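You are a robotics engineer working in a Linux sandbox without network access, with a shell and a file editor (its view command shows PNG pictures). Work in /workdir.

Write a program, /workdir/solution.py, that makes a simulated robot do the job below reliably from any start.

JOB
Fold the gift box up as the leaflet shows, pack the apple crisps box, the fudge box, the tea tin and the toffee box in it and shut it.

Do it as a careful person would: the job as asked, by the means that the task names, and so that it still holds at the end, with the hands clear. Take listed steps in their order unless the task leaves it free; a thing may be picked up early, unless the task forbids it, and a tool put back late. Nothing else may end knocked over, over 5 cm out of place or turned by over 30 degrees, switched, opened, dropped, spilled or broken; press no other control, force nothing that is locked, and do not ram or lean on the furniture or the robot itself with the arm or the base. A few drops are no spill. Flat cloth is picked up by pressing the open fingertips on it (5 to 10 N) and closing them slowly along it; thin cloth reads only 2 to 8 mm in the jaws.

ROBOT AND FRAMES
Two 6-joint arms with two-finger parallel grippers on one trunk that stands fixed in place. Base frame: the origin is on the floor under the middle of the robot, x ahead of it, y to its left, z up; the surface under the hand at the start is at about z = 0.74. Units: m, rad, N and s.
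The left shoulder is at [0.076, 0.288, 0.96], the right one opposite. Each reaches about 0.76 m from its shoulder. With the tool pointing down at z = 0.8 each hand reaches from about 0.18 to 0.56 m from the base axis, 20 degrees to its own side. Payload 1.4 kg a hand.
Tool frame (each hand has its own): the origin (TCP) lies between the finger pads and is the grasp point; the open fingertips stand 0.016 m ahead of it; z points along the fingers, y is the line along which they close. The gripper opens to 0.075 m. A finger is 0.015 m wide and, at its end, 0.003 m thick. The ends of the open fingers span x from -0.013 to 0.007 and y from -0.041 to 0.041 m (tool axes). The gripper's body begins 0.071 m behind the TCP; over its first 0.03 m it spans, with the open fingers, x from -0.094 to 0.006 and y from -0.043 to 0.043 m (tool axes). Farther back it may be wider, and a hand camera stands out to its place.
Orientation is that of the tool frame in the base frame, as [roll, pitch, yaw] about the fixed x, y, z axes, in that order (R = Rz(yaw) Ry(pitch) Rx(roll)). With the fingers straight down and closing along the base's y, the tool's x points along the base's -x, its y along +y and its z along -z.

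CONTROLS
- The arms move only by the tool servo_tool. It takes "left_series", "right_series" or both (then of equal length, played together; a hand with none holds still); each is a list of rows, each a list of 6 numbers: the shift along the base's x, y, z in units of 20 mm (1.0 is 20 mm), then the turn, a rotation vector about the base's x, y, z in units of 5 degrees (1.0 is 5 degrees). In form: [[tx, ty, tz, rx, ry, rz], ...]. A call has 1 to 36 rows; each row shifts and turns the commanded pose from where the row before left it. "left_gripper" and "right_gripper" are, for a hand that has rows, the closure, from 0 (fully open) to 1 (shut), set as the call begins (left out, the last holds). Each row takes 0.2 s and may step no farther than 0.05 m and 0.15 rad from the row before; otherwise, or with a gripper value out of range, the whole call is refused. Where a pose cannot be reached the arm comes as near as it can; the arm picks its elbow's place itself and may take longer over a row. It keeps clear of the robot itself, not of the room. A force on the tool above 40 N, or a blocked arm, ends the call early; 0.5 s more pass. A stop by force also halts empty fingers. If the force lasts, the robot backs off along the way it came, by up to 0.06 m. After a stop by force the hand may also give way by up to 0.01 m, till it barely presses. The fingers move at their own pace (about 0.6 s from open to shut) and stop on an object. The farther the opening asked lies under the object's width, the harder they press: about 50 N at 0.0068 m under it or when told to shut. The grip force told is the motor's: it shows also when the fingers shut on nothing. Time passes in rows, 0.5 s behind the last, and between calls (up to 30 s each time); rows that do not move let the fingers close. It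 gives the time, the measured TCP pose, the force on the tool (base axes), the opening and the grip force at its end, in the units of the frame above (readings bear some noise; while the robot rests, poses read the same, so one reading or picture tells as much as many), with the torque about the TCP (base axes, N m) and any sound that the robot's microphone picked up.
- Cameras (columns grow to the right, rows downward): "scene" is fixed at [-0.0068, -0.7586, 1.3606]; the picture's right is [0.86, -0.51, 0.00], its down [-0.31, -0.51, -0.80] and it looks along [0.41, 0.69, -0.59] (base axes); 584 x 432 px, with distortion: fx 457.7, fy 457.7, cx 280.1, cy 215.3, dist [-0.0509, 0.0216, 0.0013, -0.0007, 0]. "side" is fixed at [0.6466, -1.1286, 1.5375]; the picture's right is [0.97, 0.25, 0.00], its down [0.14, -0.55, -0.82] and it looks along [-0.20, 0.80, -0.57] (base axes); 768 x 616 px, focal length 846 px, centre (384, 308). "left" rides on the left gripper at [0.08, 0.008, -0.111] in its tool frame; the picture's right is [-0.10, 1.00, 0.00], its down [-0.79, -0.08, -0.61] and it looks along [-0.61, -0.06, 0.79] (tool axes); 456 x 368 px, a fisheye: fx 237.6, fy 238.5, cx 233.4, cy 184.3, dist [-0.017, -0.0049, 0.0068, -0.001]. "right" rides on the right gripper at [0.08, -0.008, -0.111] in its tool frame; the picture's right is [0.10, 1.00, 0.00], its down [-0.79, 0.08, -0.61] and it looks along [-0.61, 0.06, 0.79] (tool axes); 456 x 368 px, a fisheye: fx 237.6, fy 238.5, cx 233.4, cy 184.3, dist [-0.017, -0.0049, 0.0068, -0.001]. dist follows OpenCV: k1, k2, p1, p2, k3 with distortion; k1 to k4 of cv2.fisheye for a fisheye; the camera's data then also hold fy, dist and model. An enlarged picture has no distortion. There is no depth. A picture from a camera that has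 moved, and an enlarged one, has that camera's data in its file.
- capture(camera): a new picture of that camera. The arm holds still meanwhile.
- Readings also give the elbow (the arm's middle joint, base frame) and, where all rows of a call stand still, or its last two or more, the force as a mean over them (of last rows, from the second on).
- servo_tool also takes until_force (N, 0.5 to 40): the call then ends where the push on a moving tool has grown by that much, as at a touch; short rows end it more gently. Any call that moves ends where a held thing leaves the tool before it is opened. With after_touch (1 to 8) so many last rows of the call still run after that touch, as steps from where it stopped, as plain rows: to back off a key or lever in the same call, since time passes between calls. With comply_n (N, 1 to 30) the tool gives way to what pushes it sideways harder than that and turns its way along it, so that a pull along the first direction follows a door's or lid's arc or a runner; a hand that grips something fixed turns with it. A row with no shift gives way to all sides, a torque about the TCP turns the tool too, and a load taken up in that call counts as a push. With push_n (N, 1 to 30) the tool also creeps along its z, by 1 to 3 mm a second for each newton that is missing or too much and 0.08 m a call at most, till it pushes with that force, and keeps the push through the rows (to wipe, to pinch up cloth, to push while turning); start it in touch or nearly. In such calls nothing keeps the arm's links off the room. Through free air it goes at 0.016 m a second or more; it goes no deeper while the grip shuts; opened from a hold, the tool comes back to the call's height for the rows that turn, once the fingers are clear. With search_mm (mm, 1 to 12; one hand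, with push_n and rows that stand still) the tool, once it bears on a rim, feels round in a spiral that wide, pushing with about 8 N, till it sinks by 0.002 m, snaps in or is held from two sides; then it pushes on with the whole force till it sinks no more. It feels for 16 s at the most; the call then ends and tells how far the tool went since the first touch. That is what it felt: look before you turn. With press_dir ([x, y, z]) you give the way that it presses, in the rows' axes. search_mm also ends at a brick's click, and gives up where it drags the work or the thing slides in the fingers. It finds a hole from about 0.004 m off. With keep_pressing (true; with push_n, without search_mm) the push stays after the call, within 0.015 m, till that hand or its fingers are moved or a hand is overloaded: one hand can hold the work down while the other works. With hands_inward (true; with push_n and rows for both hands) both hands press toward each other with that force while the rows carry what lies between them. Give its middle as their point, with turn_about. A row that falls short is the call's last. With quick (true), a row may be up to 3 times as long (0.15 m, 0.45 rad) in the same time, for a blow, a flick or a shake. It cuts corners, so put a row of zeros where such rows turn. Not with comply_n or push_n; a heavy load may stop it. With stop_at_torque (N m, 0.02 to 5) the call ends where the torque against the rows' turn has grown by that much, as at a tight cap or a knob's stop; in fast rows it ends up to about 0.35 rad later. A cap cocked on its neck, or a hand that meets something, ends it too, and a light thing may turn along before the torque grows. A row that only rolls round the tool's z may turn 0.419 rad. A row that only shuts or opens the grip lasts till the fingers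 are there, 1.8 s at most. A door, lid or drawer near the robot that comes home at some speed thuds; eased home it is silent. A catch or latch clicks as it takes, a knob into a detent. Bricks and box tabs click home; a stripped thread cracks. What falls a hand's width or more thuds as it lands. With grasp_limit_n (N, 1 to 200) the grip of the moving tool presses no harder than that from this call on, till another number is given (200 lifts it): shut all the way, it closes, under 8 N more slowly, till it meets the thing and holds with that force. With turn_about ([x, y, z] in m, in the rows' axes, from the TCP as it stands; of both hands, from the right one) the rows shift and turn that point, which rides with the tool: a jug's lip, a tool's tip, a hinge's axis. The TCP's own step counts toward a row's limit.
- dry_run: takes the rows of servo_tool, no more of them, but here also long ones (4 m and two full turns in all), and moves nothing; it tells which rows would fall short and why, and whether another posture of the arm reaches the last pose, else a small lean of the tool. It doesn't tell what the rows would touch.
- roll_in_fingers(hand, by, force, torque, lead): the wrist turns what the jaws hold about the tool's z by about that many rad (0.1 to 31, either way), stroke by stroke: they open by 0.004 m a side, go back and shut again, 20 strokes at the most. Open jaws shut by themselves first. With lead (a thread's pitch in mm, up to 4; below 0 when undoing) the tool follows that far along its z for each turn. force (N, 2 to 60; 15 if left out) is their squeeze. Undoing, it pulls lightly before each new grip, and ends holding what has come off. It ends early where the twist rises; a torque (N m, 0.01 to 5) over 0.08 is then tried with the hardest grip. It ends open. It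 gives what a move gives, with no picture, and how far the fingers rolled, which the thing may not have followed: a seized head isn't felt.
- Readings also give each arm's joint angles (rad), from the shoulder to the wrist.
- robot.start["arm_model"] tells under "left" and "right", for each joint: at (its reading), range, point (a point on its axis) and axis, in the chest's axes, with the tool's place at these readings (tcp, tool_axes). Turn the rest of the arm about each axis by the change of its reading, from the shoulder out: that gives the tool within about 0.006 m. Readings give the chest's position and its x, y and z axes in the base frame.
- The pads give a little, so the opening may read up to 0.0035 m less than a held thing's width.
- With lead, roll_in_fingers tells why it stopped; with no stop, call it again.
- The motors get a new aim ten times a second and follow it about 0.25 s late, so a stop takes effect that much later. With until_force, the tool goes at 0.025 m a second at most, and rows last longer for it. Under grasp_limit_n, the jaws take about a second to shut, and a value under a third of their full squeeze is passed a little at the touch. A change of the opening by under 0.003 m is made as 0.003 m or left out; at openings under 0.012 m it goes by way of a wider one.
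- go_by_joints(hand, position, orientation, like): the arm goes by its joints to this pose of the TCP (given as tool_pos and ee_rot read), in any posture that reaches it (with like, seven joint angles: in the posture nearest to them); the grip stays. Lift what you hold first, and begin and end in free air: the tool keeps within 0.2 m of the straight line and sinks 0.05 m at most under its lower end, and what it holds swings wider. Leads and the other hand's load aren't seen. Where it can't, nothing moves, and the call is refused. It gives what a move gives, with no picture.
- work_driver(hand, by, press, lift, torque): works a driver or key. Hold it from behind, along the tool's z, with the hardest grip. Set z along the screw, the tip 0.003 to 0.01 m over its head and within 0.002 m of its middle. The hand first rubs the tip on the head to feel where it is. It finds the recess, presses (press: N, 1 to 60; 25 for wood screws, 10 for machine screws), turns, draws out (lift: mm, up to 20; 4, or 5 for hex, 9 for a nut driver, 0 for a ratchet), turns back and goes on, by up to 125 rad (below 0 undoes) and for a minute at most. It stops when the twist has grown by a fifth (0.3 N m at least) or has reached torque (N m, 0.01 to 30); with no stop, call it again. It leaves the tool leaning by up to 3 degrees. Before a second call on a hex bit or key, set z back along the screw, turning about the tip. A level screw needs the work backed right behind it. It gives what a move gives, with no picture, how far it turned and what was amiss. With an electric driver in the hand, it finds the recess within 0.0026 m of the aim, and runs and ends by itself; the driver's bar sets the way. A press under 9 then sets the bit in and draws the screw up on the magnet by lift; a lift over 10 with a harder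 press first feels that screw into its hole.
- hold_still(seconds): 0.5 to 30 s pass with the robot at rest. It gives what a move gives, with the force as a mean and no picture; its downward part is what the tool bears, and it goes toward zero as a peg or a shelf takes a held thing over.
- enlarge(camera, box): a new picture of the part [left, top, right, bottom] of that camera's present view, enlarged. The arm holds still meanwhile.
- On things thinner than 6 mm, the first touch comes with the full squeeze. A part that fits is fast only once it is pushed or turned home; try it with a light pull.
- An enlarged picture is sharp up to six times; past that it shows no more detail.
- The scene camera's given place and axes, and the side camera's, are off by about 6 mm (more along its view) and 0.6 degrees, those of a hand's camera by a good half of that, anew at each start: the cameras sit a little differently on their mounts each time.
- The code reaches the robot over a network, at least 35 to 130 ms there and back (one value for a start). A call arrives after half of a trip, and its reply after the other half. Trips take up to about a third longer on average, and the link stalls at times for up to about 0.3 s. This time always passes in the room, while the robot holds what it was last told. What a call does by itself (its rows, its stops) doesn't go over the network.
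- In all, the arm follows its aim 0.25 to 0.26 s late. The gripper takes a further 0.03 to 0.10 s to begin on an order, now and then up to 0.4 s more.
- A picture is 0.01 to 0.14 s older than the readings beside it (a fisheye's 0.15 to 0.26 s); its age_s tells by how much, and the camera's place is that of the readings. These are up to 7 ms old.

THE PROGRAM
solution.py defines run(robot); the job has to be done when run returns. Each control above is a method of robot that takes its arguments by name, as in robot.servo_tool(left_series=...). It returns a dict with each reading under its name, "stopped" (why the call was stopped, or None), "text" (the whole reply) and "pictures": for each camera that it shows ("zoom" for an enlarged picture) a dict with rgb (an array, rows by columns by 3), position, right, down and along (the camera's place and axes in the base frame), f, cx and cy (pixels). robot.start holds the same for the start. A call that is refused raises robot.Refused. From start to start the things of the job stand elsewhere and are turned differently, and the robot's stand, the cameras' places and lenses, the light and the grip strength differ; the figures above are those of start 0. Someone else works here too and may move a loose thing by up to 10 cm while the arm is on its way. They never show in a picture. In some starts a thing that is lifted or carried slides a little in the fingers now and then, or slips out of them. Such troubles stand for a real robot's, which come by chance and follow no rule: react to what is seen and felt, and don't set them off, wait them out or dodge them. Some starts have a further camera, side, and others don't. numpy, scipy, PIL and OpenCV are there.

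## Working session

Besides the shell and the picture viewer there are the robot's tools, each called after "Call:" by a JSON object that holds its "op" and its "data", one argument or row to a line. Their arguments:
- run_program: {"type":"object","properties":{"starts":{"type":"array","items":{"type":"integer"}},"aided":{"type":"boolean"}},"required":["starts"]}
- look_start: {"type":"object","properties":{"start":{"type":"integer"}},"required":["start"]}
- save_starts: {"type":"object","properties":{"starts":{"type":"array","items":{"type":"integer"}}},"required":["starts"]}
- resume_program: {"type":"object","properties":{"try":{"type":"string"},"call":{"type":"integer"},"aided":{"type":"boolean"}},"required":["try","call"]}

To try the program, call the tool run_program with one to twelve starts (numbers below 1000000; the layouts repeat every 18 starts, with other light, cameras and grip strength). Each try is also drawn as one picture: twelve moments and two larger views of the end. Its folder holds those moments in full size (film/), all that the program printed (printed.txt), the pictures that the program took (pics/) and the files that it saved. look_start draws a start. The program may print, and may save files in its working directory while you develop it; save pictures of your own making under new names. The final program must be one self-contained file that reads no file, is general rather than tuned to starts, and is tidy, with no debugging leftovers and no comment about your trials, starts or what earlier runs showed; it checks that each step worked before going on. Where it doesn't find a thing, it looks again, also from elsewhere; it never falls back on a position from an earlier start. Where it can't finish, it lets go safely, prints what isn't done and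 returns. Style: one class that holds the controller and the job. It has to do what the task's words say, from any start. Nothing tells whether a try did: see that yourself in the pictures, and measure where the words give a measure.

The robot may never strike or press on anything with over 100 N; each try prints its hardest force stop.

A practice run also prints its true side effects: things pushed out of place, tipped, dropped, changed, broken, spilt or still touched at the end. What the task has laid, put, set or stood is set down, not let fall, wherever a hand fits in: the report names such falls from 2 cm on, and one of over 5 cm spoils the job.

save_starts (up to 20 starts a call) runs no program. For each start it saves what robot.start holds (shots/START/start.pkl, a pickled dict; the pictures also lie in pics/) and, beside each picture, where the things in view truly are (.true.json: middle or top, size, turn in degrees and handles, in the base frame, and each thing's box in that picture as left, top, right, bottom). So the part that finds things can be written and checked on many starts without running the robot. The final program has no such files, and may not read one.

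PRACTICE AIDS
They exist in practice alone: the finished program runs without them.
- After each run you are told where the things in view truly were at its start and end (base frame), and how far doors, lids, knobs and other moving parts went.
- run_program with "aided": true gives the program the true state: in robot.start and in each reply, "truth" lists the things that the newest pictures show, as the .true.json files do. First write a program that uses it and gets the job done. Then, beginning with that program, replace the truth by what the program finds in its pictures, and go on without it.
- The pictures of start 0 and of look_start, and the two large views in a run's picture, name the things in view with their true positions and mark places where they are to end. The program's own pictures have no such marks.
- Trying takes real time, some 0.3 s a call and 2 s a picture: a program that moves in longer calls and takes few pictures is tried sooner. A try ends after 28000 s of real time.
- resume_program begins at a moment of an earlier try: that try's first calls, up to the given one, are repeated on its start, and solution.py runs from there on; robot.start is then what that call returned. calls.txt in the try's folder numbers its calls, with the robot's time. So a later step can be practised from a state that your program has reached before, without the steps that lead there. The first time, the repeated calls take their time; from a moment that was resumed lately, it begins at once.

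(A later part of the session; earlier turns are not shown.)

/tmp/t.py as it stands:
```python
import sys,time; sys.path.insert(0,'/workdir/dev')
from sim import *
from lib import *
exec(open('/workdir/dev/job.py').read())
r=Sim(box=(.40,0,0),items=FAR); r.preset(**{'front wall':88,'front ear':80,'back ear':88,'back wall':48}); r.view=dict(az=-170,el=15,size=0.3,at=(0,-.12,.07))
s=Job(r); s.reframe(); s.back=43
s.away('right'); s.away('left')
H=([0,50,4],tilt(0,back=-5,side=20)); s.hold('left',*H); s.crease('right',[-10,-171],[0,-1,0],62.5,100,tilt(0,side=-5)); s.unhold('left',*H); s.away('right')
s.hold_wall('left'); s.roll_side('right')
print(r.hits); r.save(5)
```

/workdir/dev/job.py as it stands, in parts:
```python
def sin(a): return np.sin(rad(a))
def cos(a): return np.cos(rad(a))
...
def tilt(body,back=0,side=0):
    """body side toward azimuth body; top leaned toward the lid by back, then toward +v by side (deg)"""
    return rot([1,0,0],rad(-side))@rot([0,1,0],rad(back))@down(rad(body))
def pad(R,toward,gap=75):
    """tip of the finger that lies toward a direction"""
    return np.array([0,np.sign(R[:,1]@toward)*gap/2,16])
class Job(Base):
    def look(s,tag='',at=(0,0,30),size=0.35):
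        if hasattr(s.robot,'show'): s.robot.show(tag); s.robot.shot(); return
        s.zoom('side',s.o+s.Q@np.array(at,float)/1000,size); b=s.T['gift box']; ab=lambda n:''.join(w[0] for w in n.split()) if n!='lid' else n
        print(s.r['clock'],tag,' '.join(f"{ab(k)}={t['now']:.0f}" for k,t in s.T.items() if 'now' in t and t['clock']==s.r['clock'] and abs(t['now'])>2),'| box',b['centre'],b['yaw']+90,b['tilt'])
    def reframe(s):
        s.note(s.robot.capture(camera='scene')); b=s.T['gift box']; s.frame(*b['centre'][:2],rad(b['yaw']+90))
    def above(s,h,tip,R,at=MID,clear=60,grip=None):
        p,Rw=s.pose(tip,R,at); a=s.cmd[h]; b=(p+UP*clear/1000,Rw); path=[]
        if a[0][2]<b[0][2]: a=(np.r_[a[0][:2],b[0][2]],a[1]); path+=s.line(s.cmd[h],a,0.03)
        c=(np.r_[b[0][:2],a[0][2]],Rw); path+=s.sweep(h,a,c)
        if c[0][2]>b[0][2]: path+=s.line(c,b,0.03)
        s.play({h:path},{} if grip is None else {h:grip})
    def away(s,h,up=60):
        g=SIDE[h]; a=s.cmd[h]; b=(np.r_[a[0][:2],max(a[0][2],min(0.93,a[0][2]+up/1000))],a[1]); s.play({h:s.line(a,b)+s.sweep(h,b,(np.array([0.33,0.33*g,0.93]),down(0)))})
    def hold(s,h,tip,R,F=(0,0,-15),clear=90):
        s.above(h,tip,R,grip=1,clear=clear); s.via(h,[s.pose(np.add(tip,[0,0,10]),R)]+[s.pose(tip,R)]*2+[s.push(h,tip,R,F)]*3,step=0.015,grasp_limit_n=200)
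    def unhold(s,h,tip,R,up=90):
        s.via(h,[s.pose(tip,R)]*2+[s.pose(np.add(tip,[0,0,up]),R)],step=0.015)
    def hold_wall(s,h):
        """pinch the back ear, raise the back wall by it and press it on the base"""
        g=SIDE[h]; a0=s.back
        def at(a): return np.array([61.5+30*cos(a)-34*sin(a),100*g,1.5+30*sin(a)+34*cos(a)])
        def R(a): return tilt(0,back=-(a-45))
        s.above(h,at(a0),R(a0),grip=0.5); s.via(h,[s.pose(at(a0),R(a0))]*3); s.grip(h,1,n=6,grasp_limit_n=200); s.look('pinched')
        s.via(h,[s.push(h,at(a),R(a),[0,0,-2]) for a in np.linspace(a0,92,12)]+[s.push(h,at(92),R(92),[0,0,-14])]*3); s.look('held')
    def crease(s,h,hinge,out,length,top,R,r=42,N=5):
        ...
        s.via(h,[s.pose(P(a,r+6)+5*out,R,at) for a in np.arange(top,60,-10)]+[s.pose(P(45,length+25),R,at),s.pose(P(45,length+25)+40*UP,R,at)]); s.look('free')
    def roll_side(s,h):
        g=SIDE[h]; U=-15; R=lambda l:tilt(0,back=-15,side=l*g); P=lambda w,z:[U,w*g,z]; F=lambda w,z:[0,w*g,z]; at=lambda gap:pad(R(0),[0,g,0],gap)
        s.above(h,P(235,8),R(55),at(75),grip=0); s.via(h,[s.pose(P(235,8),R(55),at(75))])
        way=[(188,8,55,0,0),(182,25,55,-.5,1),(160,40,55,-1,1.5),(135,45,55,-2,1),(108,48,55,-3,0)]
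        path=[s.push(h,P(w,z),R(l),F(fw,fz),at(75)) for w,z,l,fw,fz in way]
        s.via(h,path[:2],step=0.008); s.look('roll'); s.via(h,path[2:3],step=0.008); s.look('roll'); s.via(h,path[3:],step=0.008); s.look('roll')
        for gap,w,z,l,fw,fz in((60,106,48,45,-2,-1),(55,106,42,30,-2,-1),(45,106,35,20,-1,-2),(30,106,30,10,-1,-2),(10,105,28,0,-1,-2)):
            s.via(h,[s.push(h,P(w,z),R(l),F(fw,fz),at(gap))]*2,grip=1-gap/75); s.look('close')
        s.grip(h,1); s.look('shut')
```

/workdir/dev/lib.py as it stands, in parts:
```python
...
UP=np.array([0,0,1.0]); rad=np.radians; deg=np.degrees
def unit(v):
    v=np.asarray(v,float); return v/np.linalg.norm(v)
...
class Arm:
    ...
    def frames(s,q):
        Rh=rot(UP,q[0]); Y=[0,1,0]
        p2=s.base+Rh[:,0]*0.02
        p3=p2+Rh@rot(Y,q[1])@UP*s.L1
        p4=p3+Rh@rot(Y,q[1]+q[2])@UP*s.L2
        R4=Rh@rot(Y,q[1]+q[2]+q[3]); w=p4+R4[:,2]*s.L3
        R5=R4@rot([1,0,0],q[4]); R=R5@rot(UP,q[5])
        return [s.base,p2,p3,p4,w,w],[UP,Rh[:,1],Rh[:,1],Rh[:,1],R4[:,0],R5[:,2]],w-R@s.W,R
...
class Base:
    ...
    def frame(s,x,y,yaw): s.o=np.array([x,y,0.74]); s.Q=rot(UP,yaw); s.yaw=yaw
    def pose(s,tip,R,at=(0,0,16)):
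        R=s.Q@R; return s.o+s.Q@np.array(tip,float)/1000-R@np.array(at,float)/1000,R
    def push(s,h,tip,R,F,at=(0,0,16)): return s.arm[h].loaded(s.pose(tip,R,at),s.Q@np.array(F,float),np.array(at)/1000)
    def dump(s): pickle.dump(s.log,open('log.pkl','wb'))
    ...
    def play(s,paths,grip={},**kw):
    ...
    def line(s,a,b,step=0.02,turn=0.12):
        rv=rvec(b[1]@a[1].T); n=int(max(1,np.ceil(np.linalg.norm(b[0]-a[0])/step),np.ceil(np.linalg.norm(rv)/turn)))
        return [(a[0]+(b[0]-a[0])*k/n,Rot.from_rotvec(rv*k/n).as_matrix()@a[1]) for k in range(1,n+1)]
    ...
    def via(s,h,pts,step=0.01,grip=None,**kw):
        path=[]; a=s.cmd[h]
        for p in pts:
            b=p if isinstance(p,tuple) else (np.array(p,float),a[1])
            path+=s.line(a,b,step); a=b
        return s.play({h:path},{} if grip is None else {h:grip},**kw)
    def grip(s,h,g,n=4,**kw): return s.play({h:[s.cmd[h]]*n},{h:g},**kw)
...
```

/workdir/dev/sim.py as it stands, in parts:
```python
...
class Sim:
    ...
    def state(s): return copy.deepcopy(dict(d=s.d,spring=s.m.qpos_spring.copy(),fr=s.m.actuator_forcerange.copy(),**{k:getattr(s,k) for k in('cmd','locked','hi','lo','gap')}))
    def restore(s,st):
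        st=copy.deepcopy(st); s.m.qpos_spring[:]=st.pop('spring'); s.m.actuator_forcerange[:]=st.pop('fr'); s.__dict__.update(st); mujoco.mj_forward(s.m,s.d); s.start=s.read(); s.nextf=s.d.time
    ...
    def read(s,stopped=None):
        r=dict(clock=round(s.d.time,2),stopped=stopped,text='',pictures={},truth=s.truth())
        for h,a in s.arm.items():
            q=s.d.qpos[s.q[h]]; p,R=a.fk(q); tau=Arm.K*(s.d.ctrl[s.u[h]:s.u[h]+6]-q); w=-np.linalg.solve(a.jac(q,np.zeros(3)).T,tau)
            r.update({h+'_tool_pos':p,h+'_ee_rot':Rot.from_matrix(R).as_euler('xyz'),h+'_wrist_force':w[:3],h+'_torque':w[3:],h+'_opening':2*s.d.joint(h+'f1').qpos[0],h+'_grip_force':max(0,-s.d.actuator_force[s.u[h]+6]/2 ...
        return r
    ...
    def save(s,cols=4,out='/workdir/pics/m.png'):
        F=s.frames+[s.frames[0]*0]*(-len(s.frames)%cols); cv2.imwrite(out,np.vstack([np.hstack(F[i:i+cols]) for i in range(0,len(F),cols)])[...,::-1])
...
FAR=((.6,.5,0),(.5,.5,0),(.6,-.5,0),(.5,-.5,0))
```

View /workdir/pics/m.png

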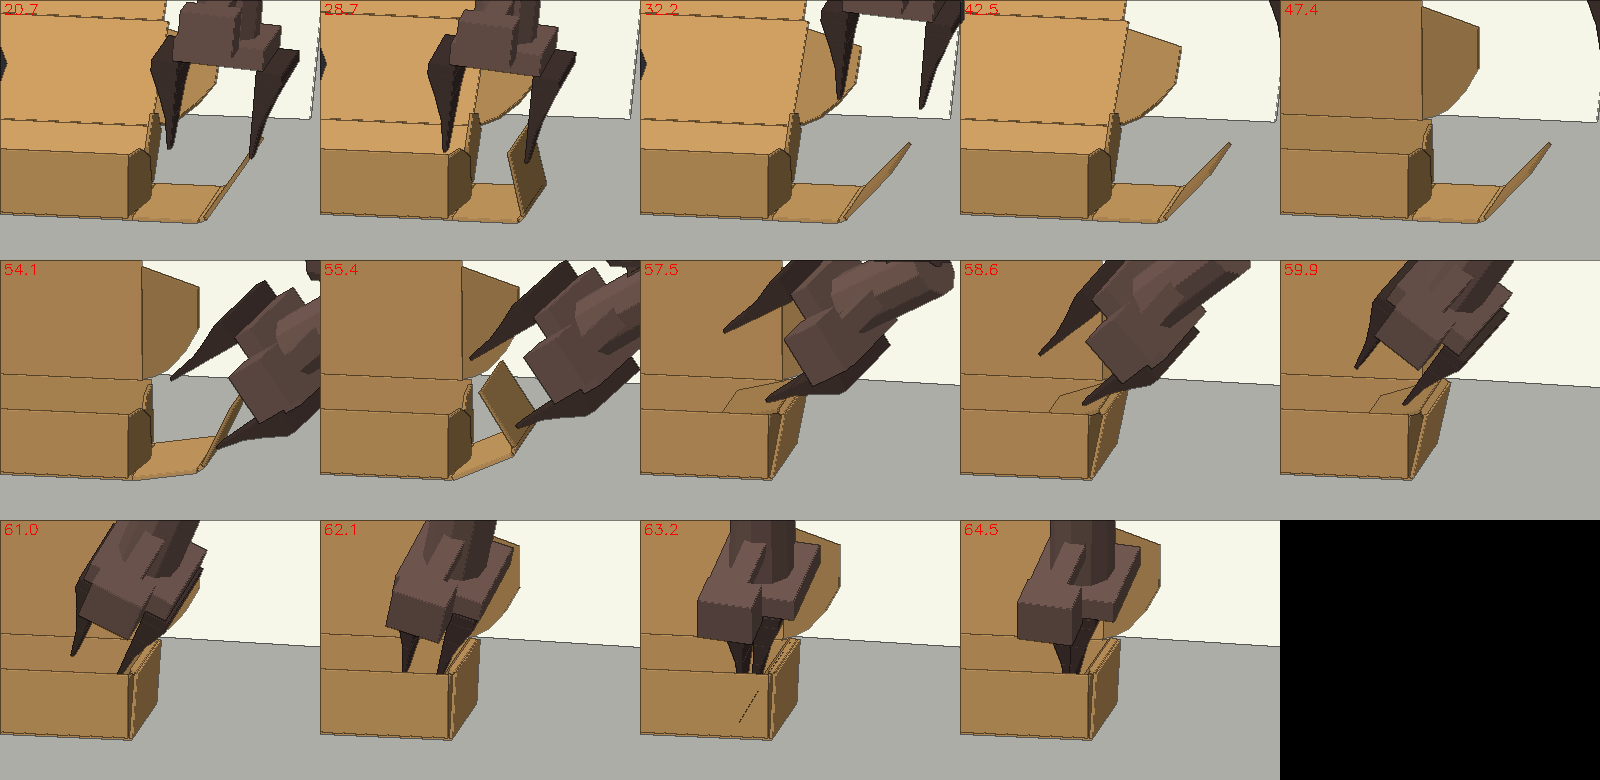

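```bash
cd /workdir; python3 - <<'EOF'
s=open('dev/job.py').read()
s=s[:s.index("    def roll_side")]+'''    def roll_side(s,h):
        g=SIDE[h]; U=-15; R=lambda l:tilt(0,back=-25,side=l*g); P=lambda w,z:[U,w*g,z]; F=lambda w,z:[0,w*g,z]; at=lambda gap:pad(R(0),[0,-g,0],gap)
        s.above(h,P(215,42),R(30),at(55),grip=1-55/75); s.via(h,[s.pose(P(215,42),R(30),at(55))])
        way=[(182,42,32,0,0),(156,66,40,-1,.5),(121,80,45,-1.5,0),(88,82,45,-1.5,-1),(68,69,45,-1,-2),(66,52,35,-.5,-3)]
        path=[s.push(h,P(w,z),R(l),F(fw,fz),at(55)) for w,z,l,fw,fz in way]
        for k in range(1,6): s.via(h,path[k-(k==1):k+1],step=0.008); s.look('roll')
        for gap,w,z,l,fw,fz in((42,70,40,22,0,-3),(28,80,32,10,0,-3),(12,94,28,0,-1,-2)):
            s.via(h,[s.push(h,P(w,z),R(l),F(fw,fz),at(gap))]*2,grip=1-gap/75); s.look('close')
        s.grip(h,1); s.look('shut')
'''
open('dev/job.py','w').write(s)
EOF
sed -i 's/62.5,100,tilt/62.5,145,tilt/' /tmp/t.py; cd /tmp; time python3 t.py
```

```text
20.7 up fw=88 bw=44 lid=-3 lbe=87 lfe=80 rbe=88 rfe=80 rwt=24 riw=32 | box [397.0, 2.0] -1.3 0.0
30.5 over fw=88 bw=44 lid=-3 lbe=87 lfe=80 rbe=88 rfe=80 rwt=76 riw=76 | box [397.0, 1.0] -1.1 0.0
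34.8 free fw=88 bw=44 lid=-3 lbe=87 lfe=80 rbe=88 rfe=80 rwt=38 riw=39 | box [396.0, 1.0] -1.3 0.0
45.1 pinched fw=88 bw=46 lid=-2 lbe=89 lfe=80 rbe=88 rfe=80 rwt=38 riw=39 | box [399.0, -1.0] 0.4 0.4
50.0 held fw=88 bw=92 lid=-2 lbe=92 lfe=80 rbe=88 rfe=80 rwt=38 riw=39 | box [397.0, -2.0] -1.4 4.2
56.7 roll fw=88 bw=92 lbe=92 lfe=80 rbe=88 rfe=80 row=12 rwt=49 riw=48 | box [402.0, 3.0] -0.9 4.6
58.2 roll fw=88 bw=92 lid=-3 lbe=92 lfe=80 rbe=88 rfe=81 row=30 rwt=55 riw=53 | box [404.0, 4.0] -0.6 5.5
59.5 roll fw=87 bw=92 lbe=90 lfe=80 rbe=88 rfe=81 row=33 rwt=57 riw=53 | box [405.0, 13.0] 4.2 1.6
60.8 roll fw=88 bw=93 lbe=88 lfe=80 rbe=88 rfe=80 row=13 rwt=72 riw=63 | box [408.0, 17.0] 6.8 0.9
61.9 roll fw=88 bw=92 lbe=89 lfe=80 rbe=88 rfe=82 row=8 rwt=79 riw=70 | box [407.0, 18.0] 7.0 0.0
63.0 close fw=88 bw=92 lbe=92 lfe=80 rbe=88 rfe=87 row=11 rwt=88 riw=72 | box [400.0, 20.0] 4.5 0.0
64.1 close fw=89 bw=91 lbe=94 lfe=80 rbe=90 rfe=90 row=14 rwt=96 riw=72 | box [396.0, 23.0] 1.9 0.1
65.2 close fw=88 bw=91 lbe=94 lfe=80 rbe=89 rfe=89 row=13 rwt=94 riw=72 | box [394.0, 21.0] 1.1 0.0
66.5 shut fw=89 bw=91 lbe=94 lfe=80 rbe=88 rfe=87 row=9 rwt=92 riw=72 | box [394.0, 20.0] 1.0 0.0
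{}
real	0m12.875s
user	0m12.836s
sys	0m0.096s
```

View /workdir/pics/m.png

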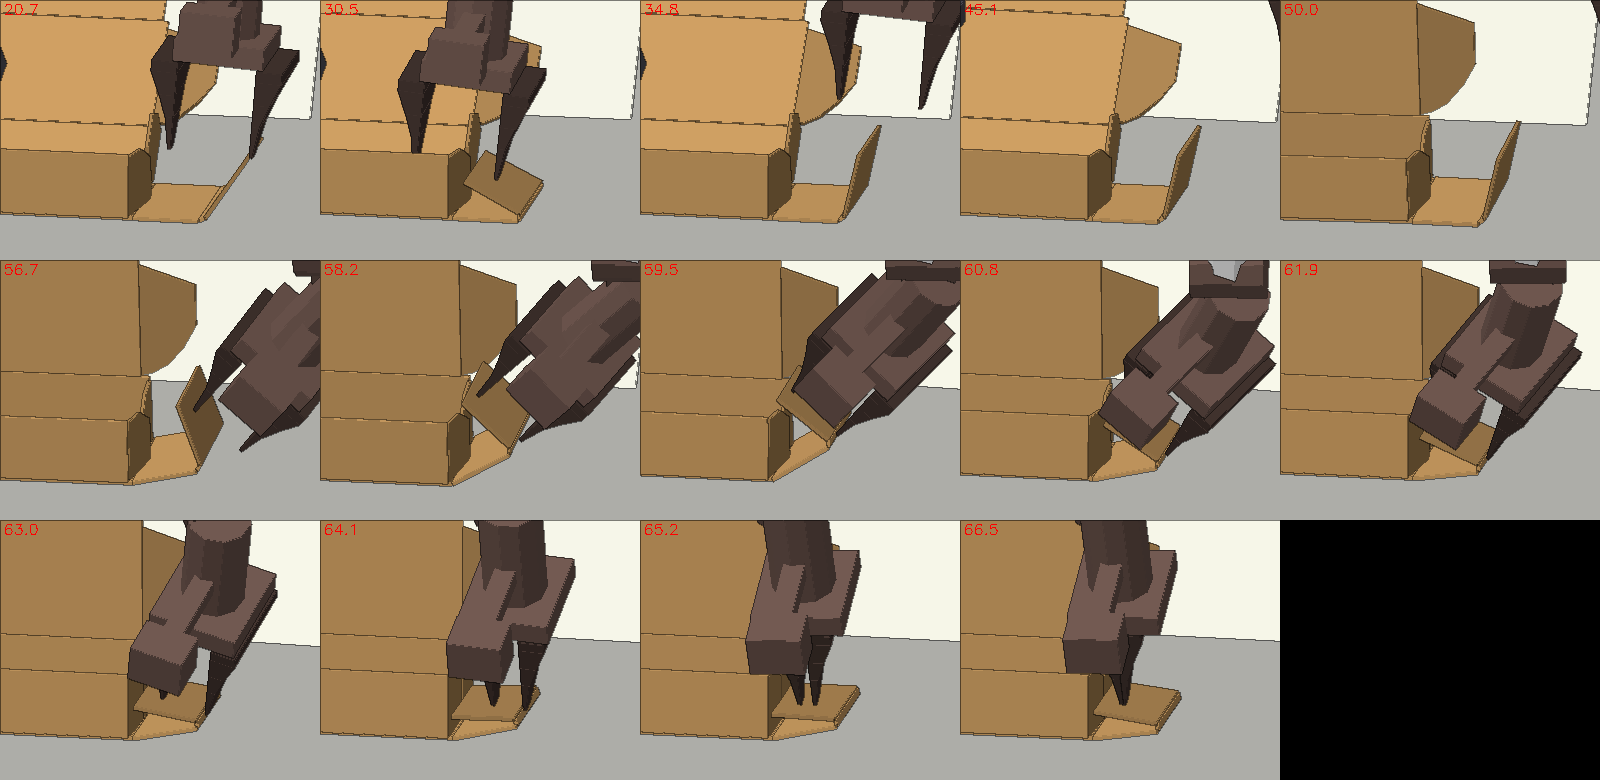

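```bash
cd /workdir; python3 - <<'EOF'
s=open('dev/job.py').read()
s=s.replace("def R(a): return tilt(0,back=-(a-45))","def R(a): return tilt(0,back=-(a-45),side=-g*3*(a-a0)/(92-a0))").replace("[0,0,-14])]*3); s.look('held')","[0,0,-20])]*3); s.look('held')")
s=s[:s.index("    def roll_side")]+'''    def roll_side(s,h):
        g=SIDE[h]; U=-10; R=lambda l:tilt(0,back=-25,side=l*g); P=lambda w,z:[U,w*g,z]; F=lambda w,z:[0,w*g,z]; at=lambda gap:pad(R(0),[0,-g,0],gap)
        s.above(h,P(215,44),R(27),at(75),grip=0); s.via(h,[s.pose(P(215,44),R(27),at(75))])
        way=[(182,44,27,0,0),(156,66,47,-1,.5),(121,80,57,-1.5,0),(93,84,55,-1.5,-.5),(72,78,45,-1,-1)]
        path=[s.push(h,P(w,z),R(l),F(fw,fz),at(75)) for w,z,l,fw,fz in way]
        for k in range(1,5): s.via(h,path[k-(k==1):k+1],step=0.008); s.look('roll')
        for gap,w,z,l,fw,fz in((56,67,66,45,-2,-2),(46,66,50,30,-2,-3),(34,73,38,15,-2,-3),(22,84,31,5,-2,-3),(12,94,28,0,-2,-2)):
            s.via(h,[s.push(h,P(w,z),R(l),F(fw,fz),at(gap))]*2,grip=1-gap/75); s.look('close')
        s.grip(h,1); s.look('shut')
'''
open('dev/job.py','w').write(s)
EOF
cd /tmp; time python3 t.py
```

```text
20.7 up fw=88 bw=44 lid=-3 lbe=87 lfe=80 rbe=88 rfe=80 rwt=24 riw=32 | box [397.0, 2.0] -1.3 0.0
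30.5 over fw=88 bw=44 lid=-3 lbe=87 lfe=80 rbe=88 rfe=80 rwt=76 riw=76 | box [397.0, 1.0] -1.1 0.0
34.8 free fw=88 bw=44 lid=-3 lbe=87 lfe=80 rbe=88 rfe=80 rwt=38 riw=39 | box [396.0, 1.0] -1.3 0.0
45.1 pinched fw=88 bw=46 lid=-2 lbe=89 lfe=80 rbe=88 rfe=80 rwt=38 riw=39 | box [399.0, -1.0] 0.4 0.4
50.8 held fw=88 bw=93 lbe=96 lfe=80 rbe=88 rfe=80 rwt=38 riw=39 | box [387.0, 3.0] -4.4 0.1
57.5 roll fw=88 bw=93 lbe=95 lfe=80 rbe=88 rfe=80 row=13 rwt=48 riw=47 | box [391.0, 5.0] -2.5 0.0
59.0 roll fw=88 bw=93 lbe=95 lfe=80 rbe=88 rfe=80 row=27 rwt=53 riw=51 | box [392.0, 6.0] -2.1 0.0
60.3 roll fw=88 bw=93 lbe=95 lfe=80 rbe=88 rfe=80 row=28 rwt=39 riw=39 | box [392.0, 6.0] -1.9 0.0
61.2 roll fw=87 bw=93 lbe=95 lfe=80 rbe=88 rfe=82 row=36 rwt=39 riw=39 | box [393.0, 6.0] -1.8 0.0
62.3 close fw=88 bw=93 lbe=94 lfe=80 rbe=88 rfe=81 row=28 rwt=25 riw=69 | box [398.0, 6.0] -1.1 1.6
63.6 close fw=88 bw=92 lid=2 lbe=97 lfe=80 low=5 rbe=88 rfe=81 row=28 rwt=23 riw=72 rlw=-7 | box [399.0, 20.0] -1.1 4.9
64.9 close fw=86 bw=91 lbe=99 lfe=80 rbe=88 rfe=83 row=43 rwt=32 riw=68 | box [393.0, 21.0] -2.1 0.0
66.0 close fw=86 bw=92 lid=-4 lbe=98 lfe=80 low=2 rbe=88 rfe=84 row=47 rwt=38 riw=67 | box [392.0, 18.0] -2.0 0.0
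66.9 close fw=86 bw=92 lid=-5 lbe=98 lfe=80 rbe=88 rfe=84 row=48 rwt=41 riw=67 | box [392.0, 15.0] -2.5 0.1
68.2 shut fw=86 bw=92 lid=-8 lbe=96 lfe=80 rbe=88 rfe=84 row=49 rwt=42 riw=66 | box [396.0, 9.0] -2.5 1.9
{}
real	0m14.749s
user	0m14.678s
sys	0m0.132s
```

View /workdir/pics/m.png

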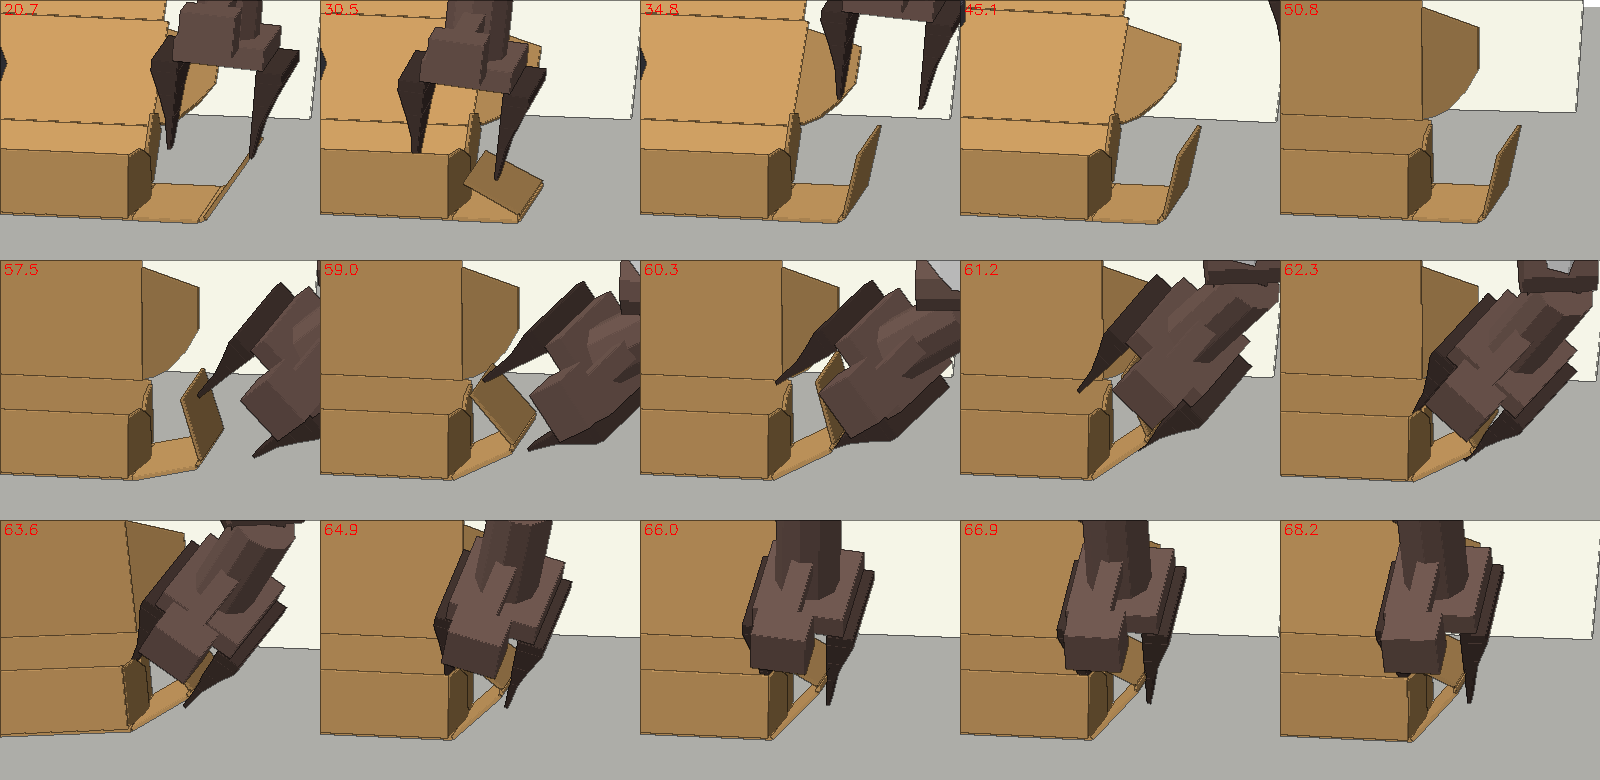

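```bash
cd /workdir; python3 - <<'EOF'
s=open('dev/job.py').read()
s=s[:s.index("    def hold_wall")]+'''    def hold_wall(s,h,a0=44,press=18):
        """pinch the back ear, raise the back wall by it and press it on the base"""
        g=SIDE[h]
        def at(a): return np.array([61.5+38*cos(a)-37*sin(a),100*g,1.5+38*sin(a)+37*cos(a)])
        def R(a): return tilt(0,back=-(a-a0)*0.92,side=-g*1.5*(a-a0)/(92-a0))
        s.above(h,at(a0),R(a0),grip=0.5); s.via(h,[s.pose(at(a0),R(a0))]*3); s.grip(h,1,n=6,grasp_limit_n=25); s.look('pinched')
        s.play({h:[s.push(h,at(a),R(a),[0,0,-min(5,(a-a0)/4)]) for a in np.linspace(a0,92,14)]+[s.push(h,at(92),R(92),[0,0,-f]) for f in np.linspace(5,press,6)]}); s.look('held')
    def crease(s,h,hinge,out,length,top,R,r=42,N=5):
        """lift a flat panel by the friction of one pad on its edge and fold it over to the angle top"""
        out=np.array(out,float); at=pad(R,out); P=lambda a,r:np.r_[hinge,0]+r*(out*cos(a)+UP*sin(a)); F=lambda a,n,t:-n*(out*cos(a)+UP*sin(a))+t*(UP*cos(a)-out*sin(a))
        s.above(h,P(0,length+s.gap)+2*UP,R,at,grip=0)
        s.via(h,[s.pose(P(0,length+s.gap)+2*UP,R,at)]*2+[s.push(h,P(0,length+s.gap),R,-UP,at)]*2+[s.push(h,P(0,length),R,-UP,at)]+[s.push(h,P(0,length),R,-UP-N*out,at)]*3)
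        s.via(h,[s.push(h,P(a,length),R,F(a,N-1,1.5),at) for a in range(0,57,4)],step=0.006); s.look('up')
        s.via(h,[s.pose(P(55,length)+8*out,R,at),s.pose(P(30,length+20),R,at),s.pose(P(3,length+14),R,at),s.pose(P(5,length),R,at)],step=0.012)
        s.via(h,[s.push(h,P(a,r+(length-r)*max(0,1-a/45)),R,F(a,0,1+a/100),at) for a in np.arange(10,top+1,5)]+[s.push(h,P(top,r),R,F(top,0,2.5),at)]*3,step=0.008); s.look('over')
        s.via(h,[s.pose(P(a,r+6)+5*out,R,at) for a in np.arange(top,60,-10)]+[s.pose(P(40,length+30),R,at)]); s.look('free')
    def roll_side(s,h):
        g=SIDE[h]; U=-10; R=lambda l:tilt(0,back=-25,side=l*g); P=lambda w,z:[U,w*g,z]; F=lambda w,z:[0,w*g,z]; at=lambda gap:pad(R(0),[0,-g,0],gap)
        s.above(h,P(165,76),R(60),at(62),grip=1-62/75); s.via(h,[s.pose(P(165,76),R(60),at(62))])
        way=[(136,76,60,0,0),(115,78,60,-1,0),(98,78,60,-1.5,0),(82,76,52,-2,0),(68,68,40,-2,-1)]
        path=[s.push(h,P(w,z),R(l),F(fw,fz),at(62)) for w,z,l,fw,fz in way]
        for k in range(1,5): s.via(h,path[k-(k==1):k+1],step=0.008); s.look('roll')
        for gap,w,z,l,fw,fz in((48,66,52,28,-2,-3),(34,73,39,15,-2,-3),(22,84,32,5,-2,-3),(12,94,28,0,-2,-2)):
            s.via(h,[s.push(h,P(w,z),R(l),F(fw,fz),at(gap))]*2,grip=1-gap/75); s.look('close')
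        s.grip(h,1); s.look('shut')
'''
open('dev/job.py','w').write(s)
EOF
python3 - <<'EOF'
s=open('/tmp/t.py').read()
s=s.replace("s.crease('right',[-10,-171],[0,-1,0],62.5,145,tilt(0,side=-5));","s.gap=11; s.crease('right',[-10,-171],[0,-1,0],62.5,145,tilt(0,side=-5)); s.gap=25; s.crease('right',[-10,-103],[0,-1,0],69,85,tilt(0,back=-10,side=-15),r=45);")
open('/tmp/t.py','w').write(s)
EOF
cd /tmp; time python3 t.py
```

```text
20.5 up fw=88 bw=44 lid=-3 lbe=87 lfe=80 rbe=88 rfe=80 rwt=22 riw=30 | box [397.0, 1.0] -1.2 0.0
30.3 over fw=88 bw=44 lid=-3 lbe=87 lfe=80 rbe=88 rfe=80 rwt=76 riw=76 | box [397.0, 1.0] -1.2 0.0
33.6 free fw=88 bw=44 lid=-3 lbe=87 lfe=80 rbe=88 rfe=80 rwt=38 riw=39 | box [396.0, 1.0] -1.4 0.0
42.3 up fw=86 bw=44 lid=-3 lbe=86 lfe=80 rbe=88 rfe=84 row=50 rwt=41 riw=39 | box [394.0, 2.0] -2.6 0.0
49.7 over fw=86 bw=44 lid=-3 lbe=86 lfe=80 rbe=92 rfe=89 row=81 rwt=38 riw=38 | box [393.0, 2.0] -2.8 0.0
52.2 free fw=88 bw=44 lid=-3 lbe=86 lfe=80 rbe=88 rfe=84 row=40 rwt=39 riw=39 | box [393.0, 2.0] -2.9 0.0
62.5 pinched fw=87 bw=44 lid=-3 lbe=90 lfe=80 rbe=88 rfe=83 row=40 rwt=39 riw=39 | box [399.0, 0.0] 0.1 0.0
67.0 held fw=87 bw=88 lbe=88 lfe=80 rbe=88 rfe=83 row=40 rwt=39 riw=39 | box [398.0, -4.0] 2.7 0.1
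73.9 roll fw=86 bw=92 lid=-7 lbe=75 lfe=80 llw=-4 rbe=88 rfe=85 row=54 rwt=50 riw=48 | box [370.0, -9.0] 9.5 0.1
75.0 roll fw=86 bw=92 lid=-6 lbe=78 lfe=80 llw=-3 rbe=88 rfe=86 row=59 rwt=51 riw=51 | box [372.0, -10.0] 8.5 0.1
75.9 roll fw=86 bw=92 lid=-4 lbe=79 lfe=80 llw=-3 rbe=89 rfe=87 row=71 rwt=50 riw=50 | box [374.0, -10.0] 7.7 0.1
76.8 roll fw=86 bw=92 lid=-4 lbe=81 lfe=80 rbe=89 rfe=89 row=80 rwt=54 riw=52 | box [376.0, -10.0] 6.7 0.0
77.9 close fw=87 bw=92 lid=-4 lbe=82 lfe=80 rbe=90 rfe=89 row=81 rwt=63 riw=65 | box [377.0, -10.0] 6.2 0.0
79.0 close fw=87 bw=92 lid=-5 lbe=81 lfe=80 rbe=90 rfe=90 row=86 rwt=66 riw=80 | box [374.0, -10.0] 6.1 0.2
80.1 close fw=87 bw=92 lid=-6 lbe=82 lfe=80 rbe=90 rfe=90 row=88 rwt=76 riw=87 | box [371.0, -9.0] 5.5 0.1
  [sim] latch right 80.2
81.0 close fw=87 bw=92 lid=-6 lbe=83 lfe=80 low=2 rbe=90 rfe=90 row=90 rwt=90 riw=90 | box [371.0, -8.0] 4.3 0.1
82.3 shut fw=87 bw=92 lid=-4 lbe=87 lfe=80 low=3 rbe=90 rfe=90 row=90 rwt=91 riw=90 | box [372.0, -5.0] 1.4 0.6
{}
real	0m16.292s
user	0m16.264s
sys	0m0.111s
```

View /workdir/pics/m.png

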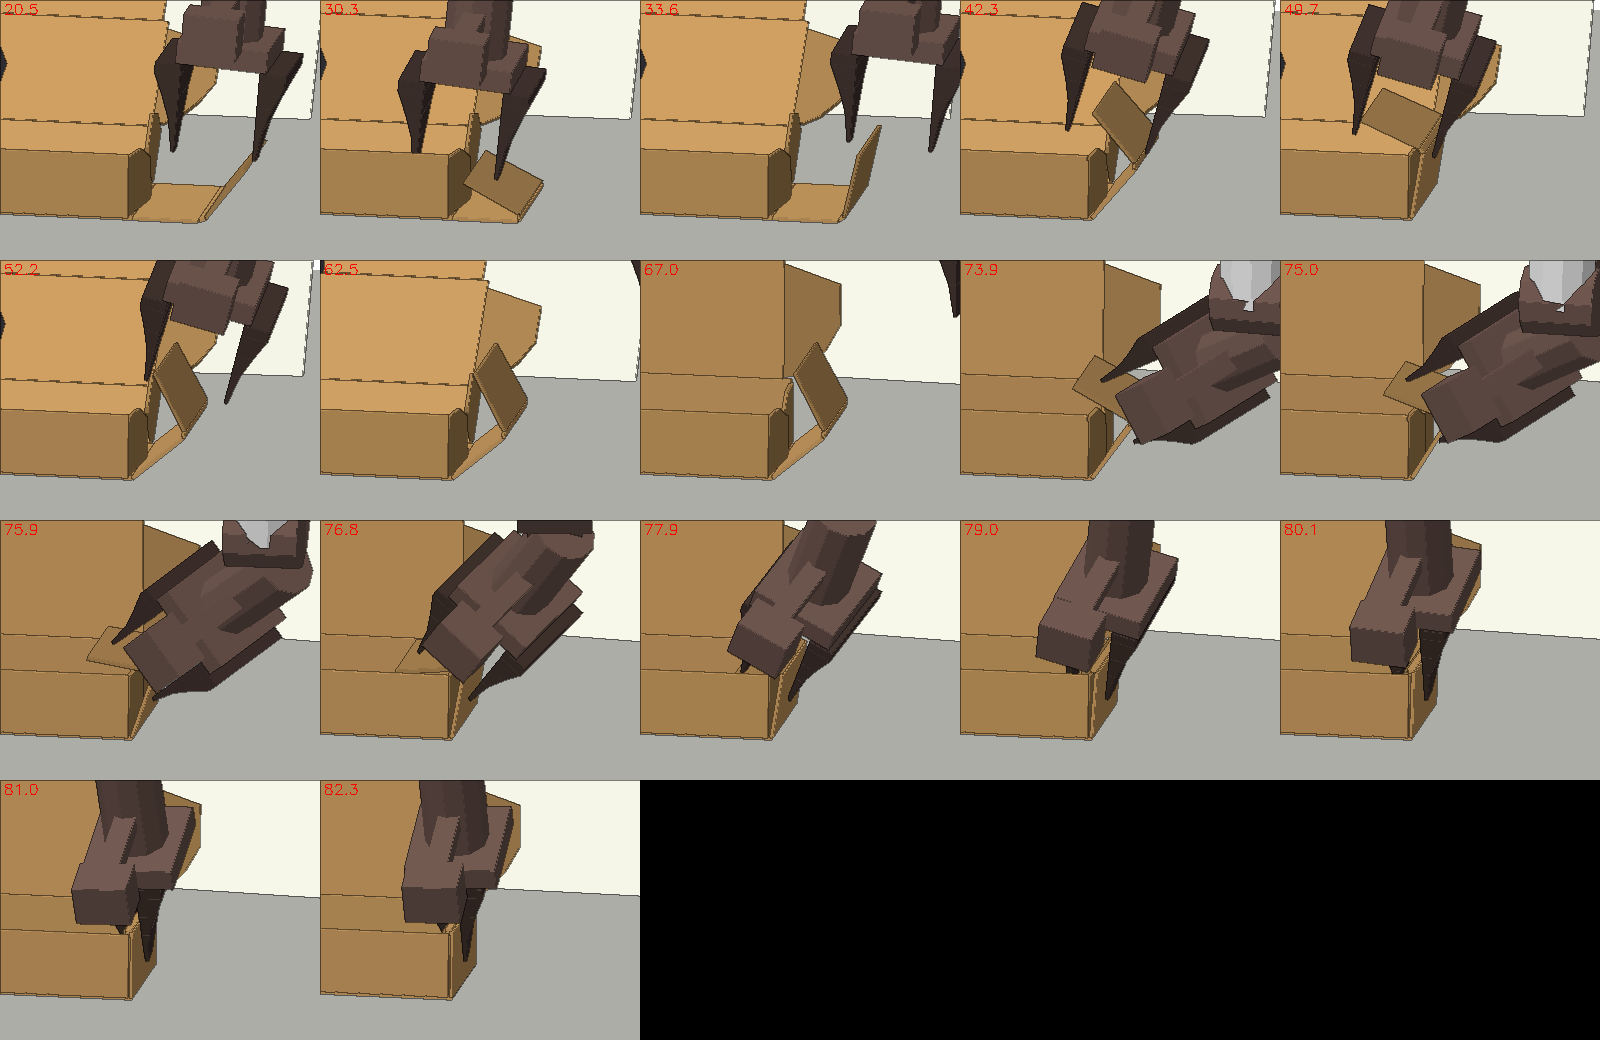

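```bash
cd /workdir
python3 - <<'EOF'
s=open('dev/job.py').read()
s=s.replace("def hold_wall(s,h,a0=44,press=18):","def hold_wall(s,h,a0=44,press=15,a1=92):")
a=s.index("        def R(a): return tilt(0,back=-(a-a0)*0.92"); b=s.index("    def crease")
s=s[:a]+'''        def R(a): return tilt(0,back=-(a-a0)*min(0.95,48/(a1-a0)),side=-g*1.5*(a-a0)/(a1-a0))
        s.above(h,at(a0),R(a0),grip=0.45); s.via(h,[s.pose(at(a0),R(a0))]*3); s.grip(h,1,n=6,grasp_limit_n=200 if press else 15); s.look('pinched')
        s.play({h:[s.push(h,at(a),R(a),[0,0,-min(5,(a-a0)/4) if press else 0]) for a in np.linspace(a0,a1,int(a1-a0)//3)]+[s.push(h,at(a1),R(a1),[0,0,-f]) for f in np.linspace(5,press,6) if press]}); s.look('held')
        s.ear=(at,R)
    def drop_wall(s,h,a1,a2):
        at,R=s.ear; s.via(h,[s.pose(at(a),R(a)) for a in np.linspace(a1,a2,8)]); s.grip(h,0.5); s.via(h,[s.pose(at(a2)+70*UP-R(a2)[:,2]*20,R(a2))],step=0.02)
    def drag(s,x,y,yaw):
        H={h:(np.array([0,72*g,4]),tilt(0,back=-12,side=10*g)) for h,g in SIDE.items()}
        for h in H: s.above(h,*H[h],grip=1,clear=90)
        s.play({h:s.line(s.cmd[h],s.pose(*H[h]))+[s.pose(*H[h])]+[s.push(h,*H[h],[0,0,-4])]*2 for h in H})
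        a=np.array([*s.o[:2],s.yaw]); b=np.array([x,y,rad(yaw)]); n=int(np.linalg.norm((b-a)*[1,1,.1])/0.008)+2; paths={h:[] for h in H}; last=None
        for t in np.linspace(0,1,n):
            s.frame(*(a+(b-a)*t))
            for h in H:
                w=(b-a)[2]*np.cross(UP,s.Q@H[h][0]/1000)+np.r_[(b-a)[:2],0]; paths[h].append(s.push(h,*H[h],s.Q.T@unit(w)*2-4*UP))
        s.play(paths); s.play({h:[s.pose(*H[h])]*2+s.line(s.pose(*H[h]),s.pose(H[h][0]+90*UP,H[h][1])) for h in H})
    def front_ear(s,h,top=150):
        g=SIDE[h]; P=lambda a,z=38:np.array([-61.5+30*sin(a),g*(100+30*cos(a)),z]); R=lambda a:tilt(g*(90-max(a,6)))
        s.above(h,P(0),R(0),grip=0.35); s.via(h,[s.pose(P(0),R(0))]*2); s.grip(h,1,n=5,grasp_limit_n=20)
        s.via(h,[s.pose(P(a),R(a)) for a in range(5,top+1,5)]+[s.pose(P(top),R(top))]*2); s.look('ear')
        s.via(h,[s.pose(P(a),R(a)) for a in range(top,84,-6)]); s.grip(h,0.65,n=2); s.via(h,[s.pose(P(85,90),R(85))],step=0.02); s.look('ear')
'''+s[b:]
s=s.replace("def crease(s,h,hinge,out,length,top,R,r=42,N=5):","def crease(s,h,hinge,out,length,top,R,r=42,N=5,gap=11,k=1):").replace("s.gap","gap").replace("F(a,0,1+a/100)","F(a,0,k*(0.5+a/80))").replace("F(top,0,2.5)","F(top,0,k*(0.5+top/80))")
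s+='''    def back_ears(s):
        for h,g in SIDE.items():
            o=OTHER[h]; H=([35,-70*g,4],tilt(0,back=-5,side=-25*g)); s.hold(o,*H)
            s.crease(h,[87,100*g],[0,g,0],57,158,tilt(0,back=-8,side=5*g)); s.away(h); s.unhold(o,*H); s.reframe()
    def raise_back(s):
        H=([-10,50,4],tilt(0,back=-10,side=25)); s.hold('left',*H); s.hold_wall('right',0,0,78); s.drop_wall('right',78,40); s.unhold('left',*H); s.look('raised'); s.reframe()
    def front(s):
        H=([28,50,4],tilt(0,side=15)); s.away('right'); s.hold('left',*H,F=(0,0,-22))
        s.crease('right',[-61.5,-45],[-1,0,0],62.5,160,tilt(90,back=-5,side=-18),r=46,k=3); s.front_ear('right'); s.away('right'); s.unhold('left',*H); s.away('left'); s.reframe()
        H=([28,-50,4],tilt(0,side=-15)); s.hold('right',*H); s.front_ear('left'); s.away('left'); s.unhold('right',*H); s.reframe()
    def crease_sides(s):
        for h,g in SIDE.items():
            o=OTHER[h]; H=([0,-45*g,4],tilt(0,back=-5,side=-18*g)); s.away(h); s.hold(o,*H)
            s.crease(h,[0,171*g],[0,g,0],62.5,145,tilt(0,back=-8,side=5*g)); s.crease(h,[-5,103*g],[0,g,0],69,85,tilt(0,back=-10,side=15*g),r=45,gap=25,k=1.7); s.away(h); s.unhold(o,*H); s.reframe()
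'''
open('dev/job.py','w').write(s)
EOF
cat > dev/mock.py <<'EOF'
import sys,time,pickle; sys.path.insert(0,'/workdir/dev')
from sim import *
from lib import *
exec(open('/workdir/dev/job.py').read())
def keep(r,s,name): pickle.dump((r.state(),s.cmd),open(f'/tmp/{name}.st','wb'))
def load(r,s,name):
    st,s.cmd=pickle.load(open(f'/tmp/{name}.st','rb')); r.restore(st); s.r=r.start; s.reframe()
EOF
cat > /tmp/t.py <<'EOF'
exec(open('/workdir/dev/mock.py').read())
r=Sim(items=FAR); r.view=dict(az=-150,el=35,size=0.55,at=(0,0,.07)); s=Job(r); s.reframe()
s.away('right'); s.away('left'); s.back_ears(); r.frames=r.frames[1::3]; s.raise_back(); s.drag(.40,0,0); s.look('dragged'); s.reframe(); keep(r,s,'drag'); s.front(); keep(r,s,'front')
print(r.hits); r.save(5)
EOF
cd /tmp; time python3 t.py
```

```text
19.9 up lbe=64 | box [343.0, -111.0] 15.0 0.0
29.9 over lbe=162 | box [342.0, -112.0] 15.5 0.0
33.4 free lbe=90 | box [342.0, -112.0] 15.6 0.0
54.9 up lbe=61 rbe=60 | box [354.0, -114.0] 15.3 0.0
64.7 over lbe=60 rbe=162 | box [351.0, -118.0] 14.8 0.0
68.2 free lbe=60 rbe=90 | box [351.0, -119.0] 14.6 0.0
85.1 pinched lbe=90 rbe=90 | box [347.0, -114.0] 15.5 0.0
90.8 held bw=44 lid=-2 lbe=94 rbe=88 | box [335.0, -111.0] 11.3 0.1
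99.0 raised bw=13 lid=-3 lbe=90 rbe=90 | box [335.0, -113.0] 11.1 0.2
109.7 dragged bw=18 lbe=90 rbe=90 | box [396.0, -9.0] 0.0 0.0
128.5 up fw=48 bw=18 lbe=90 rbe=90 | box [396.0, -12.0] 0.6 0.0
138.9 over fw=157 bw=17 lbe=90 lfe=-37 rbe=90 rfe=-38 | box [394.0, -14.0] 0.9 0.0
142.6 free fw=87 bw=17 lbe=90 lfe=-15 low=2 rbe=90 rfe=-15 | box [393.0, -14.0] 0.9 0.0
158.4 ear fw=90 bw=15 lbe=85 lfe=-15 rbe=90 rfe=147 | box [386.0, -23.0] 2.1 0.1
163.1 ear fw=87 bw=15 lbe=82 lfe=-15 rbe=90 rfe=81 | box [383.0, -24.0] 1.7 0.1
191.4 ear fw=90 bw=15 lid=-2 lbe=90 lfe=149 rbe=90 rfe=81 | box [383.0, -22.0] 1.2 0.0
196.1 ear fw=87 bw=15 lid=-2 lbe=90 lfe=82 rbe=90 rfe=81 | box [382.0, -23.0] 1.6 0.0
{('leaflet', 'lid flap'): (106.4, np.float64(2.7))}
real	0m46.673s
user	0m46.684s
sys	0m0.072s
```

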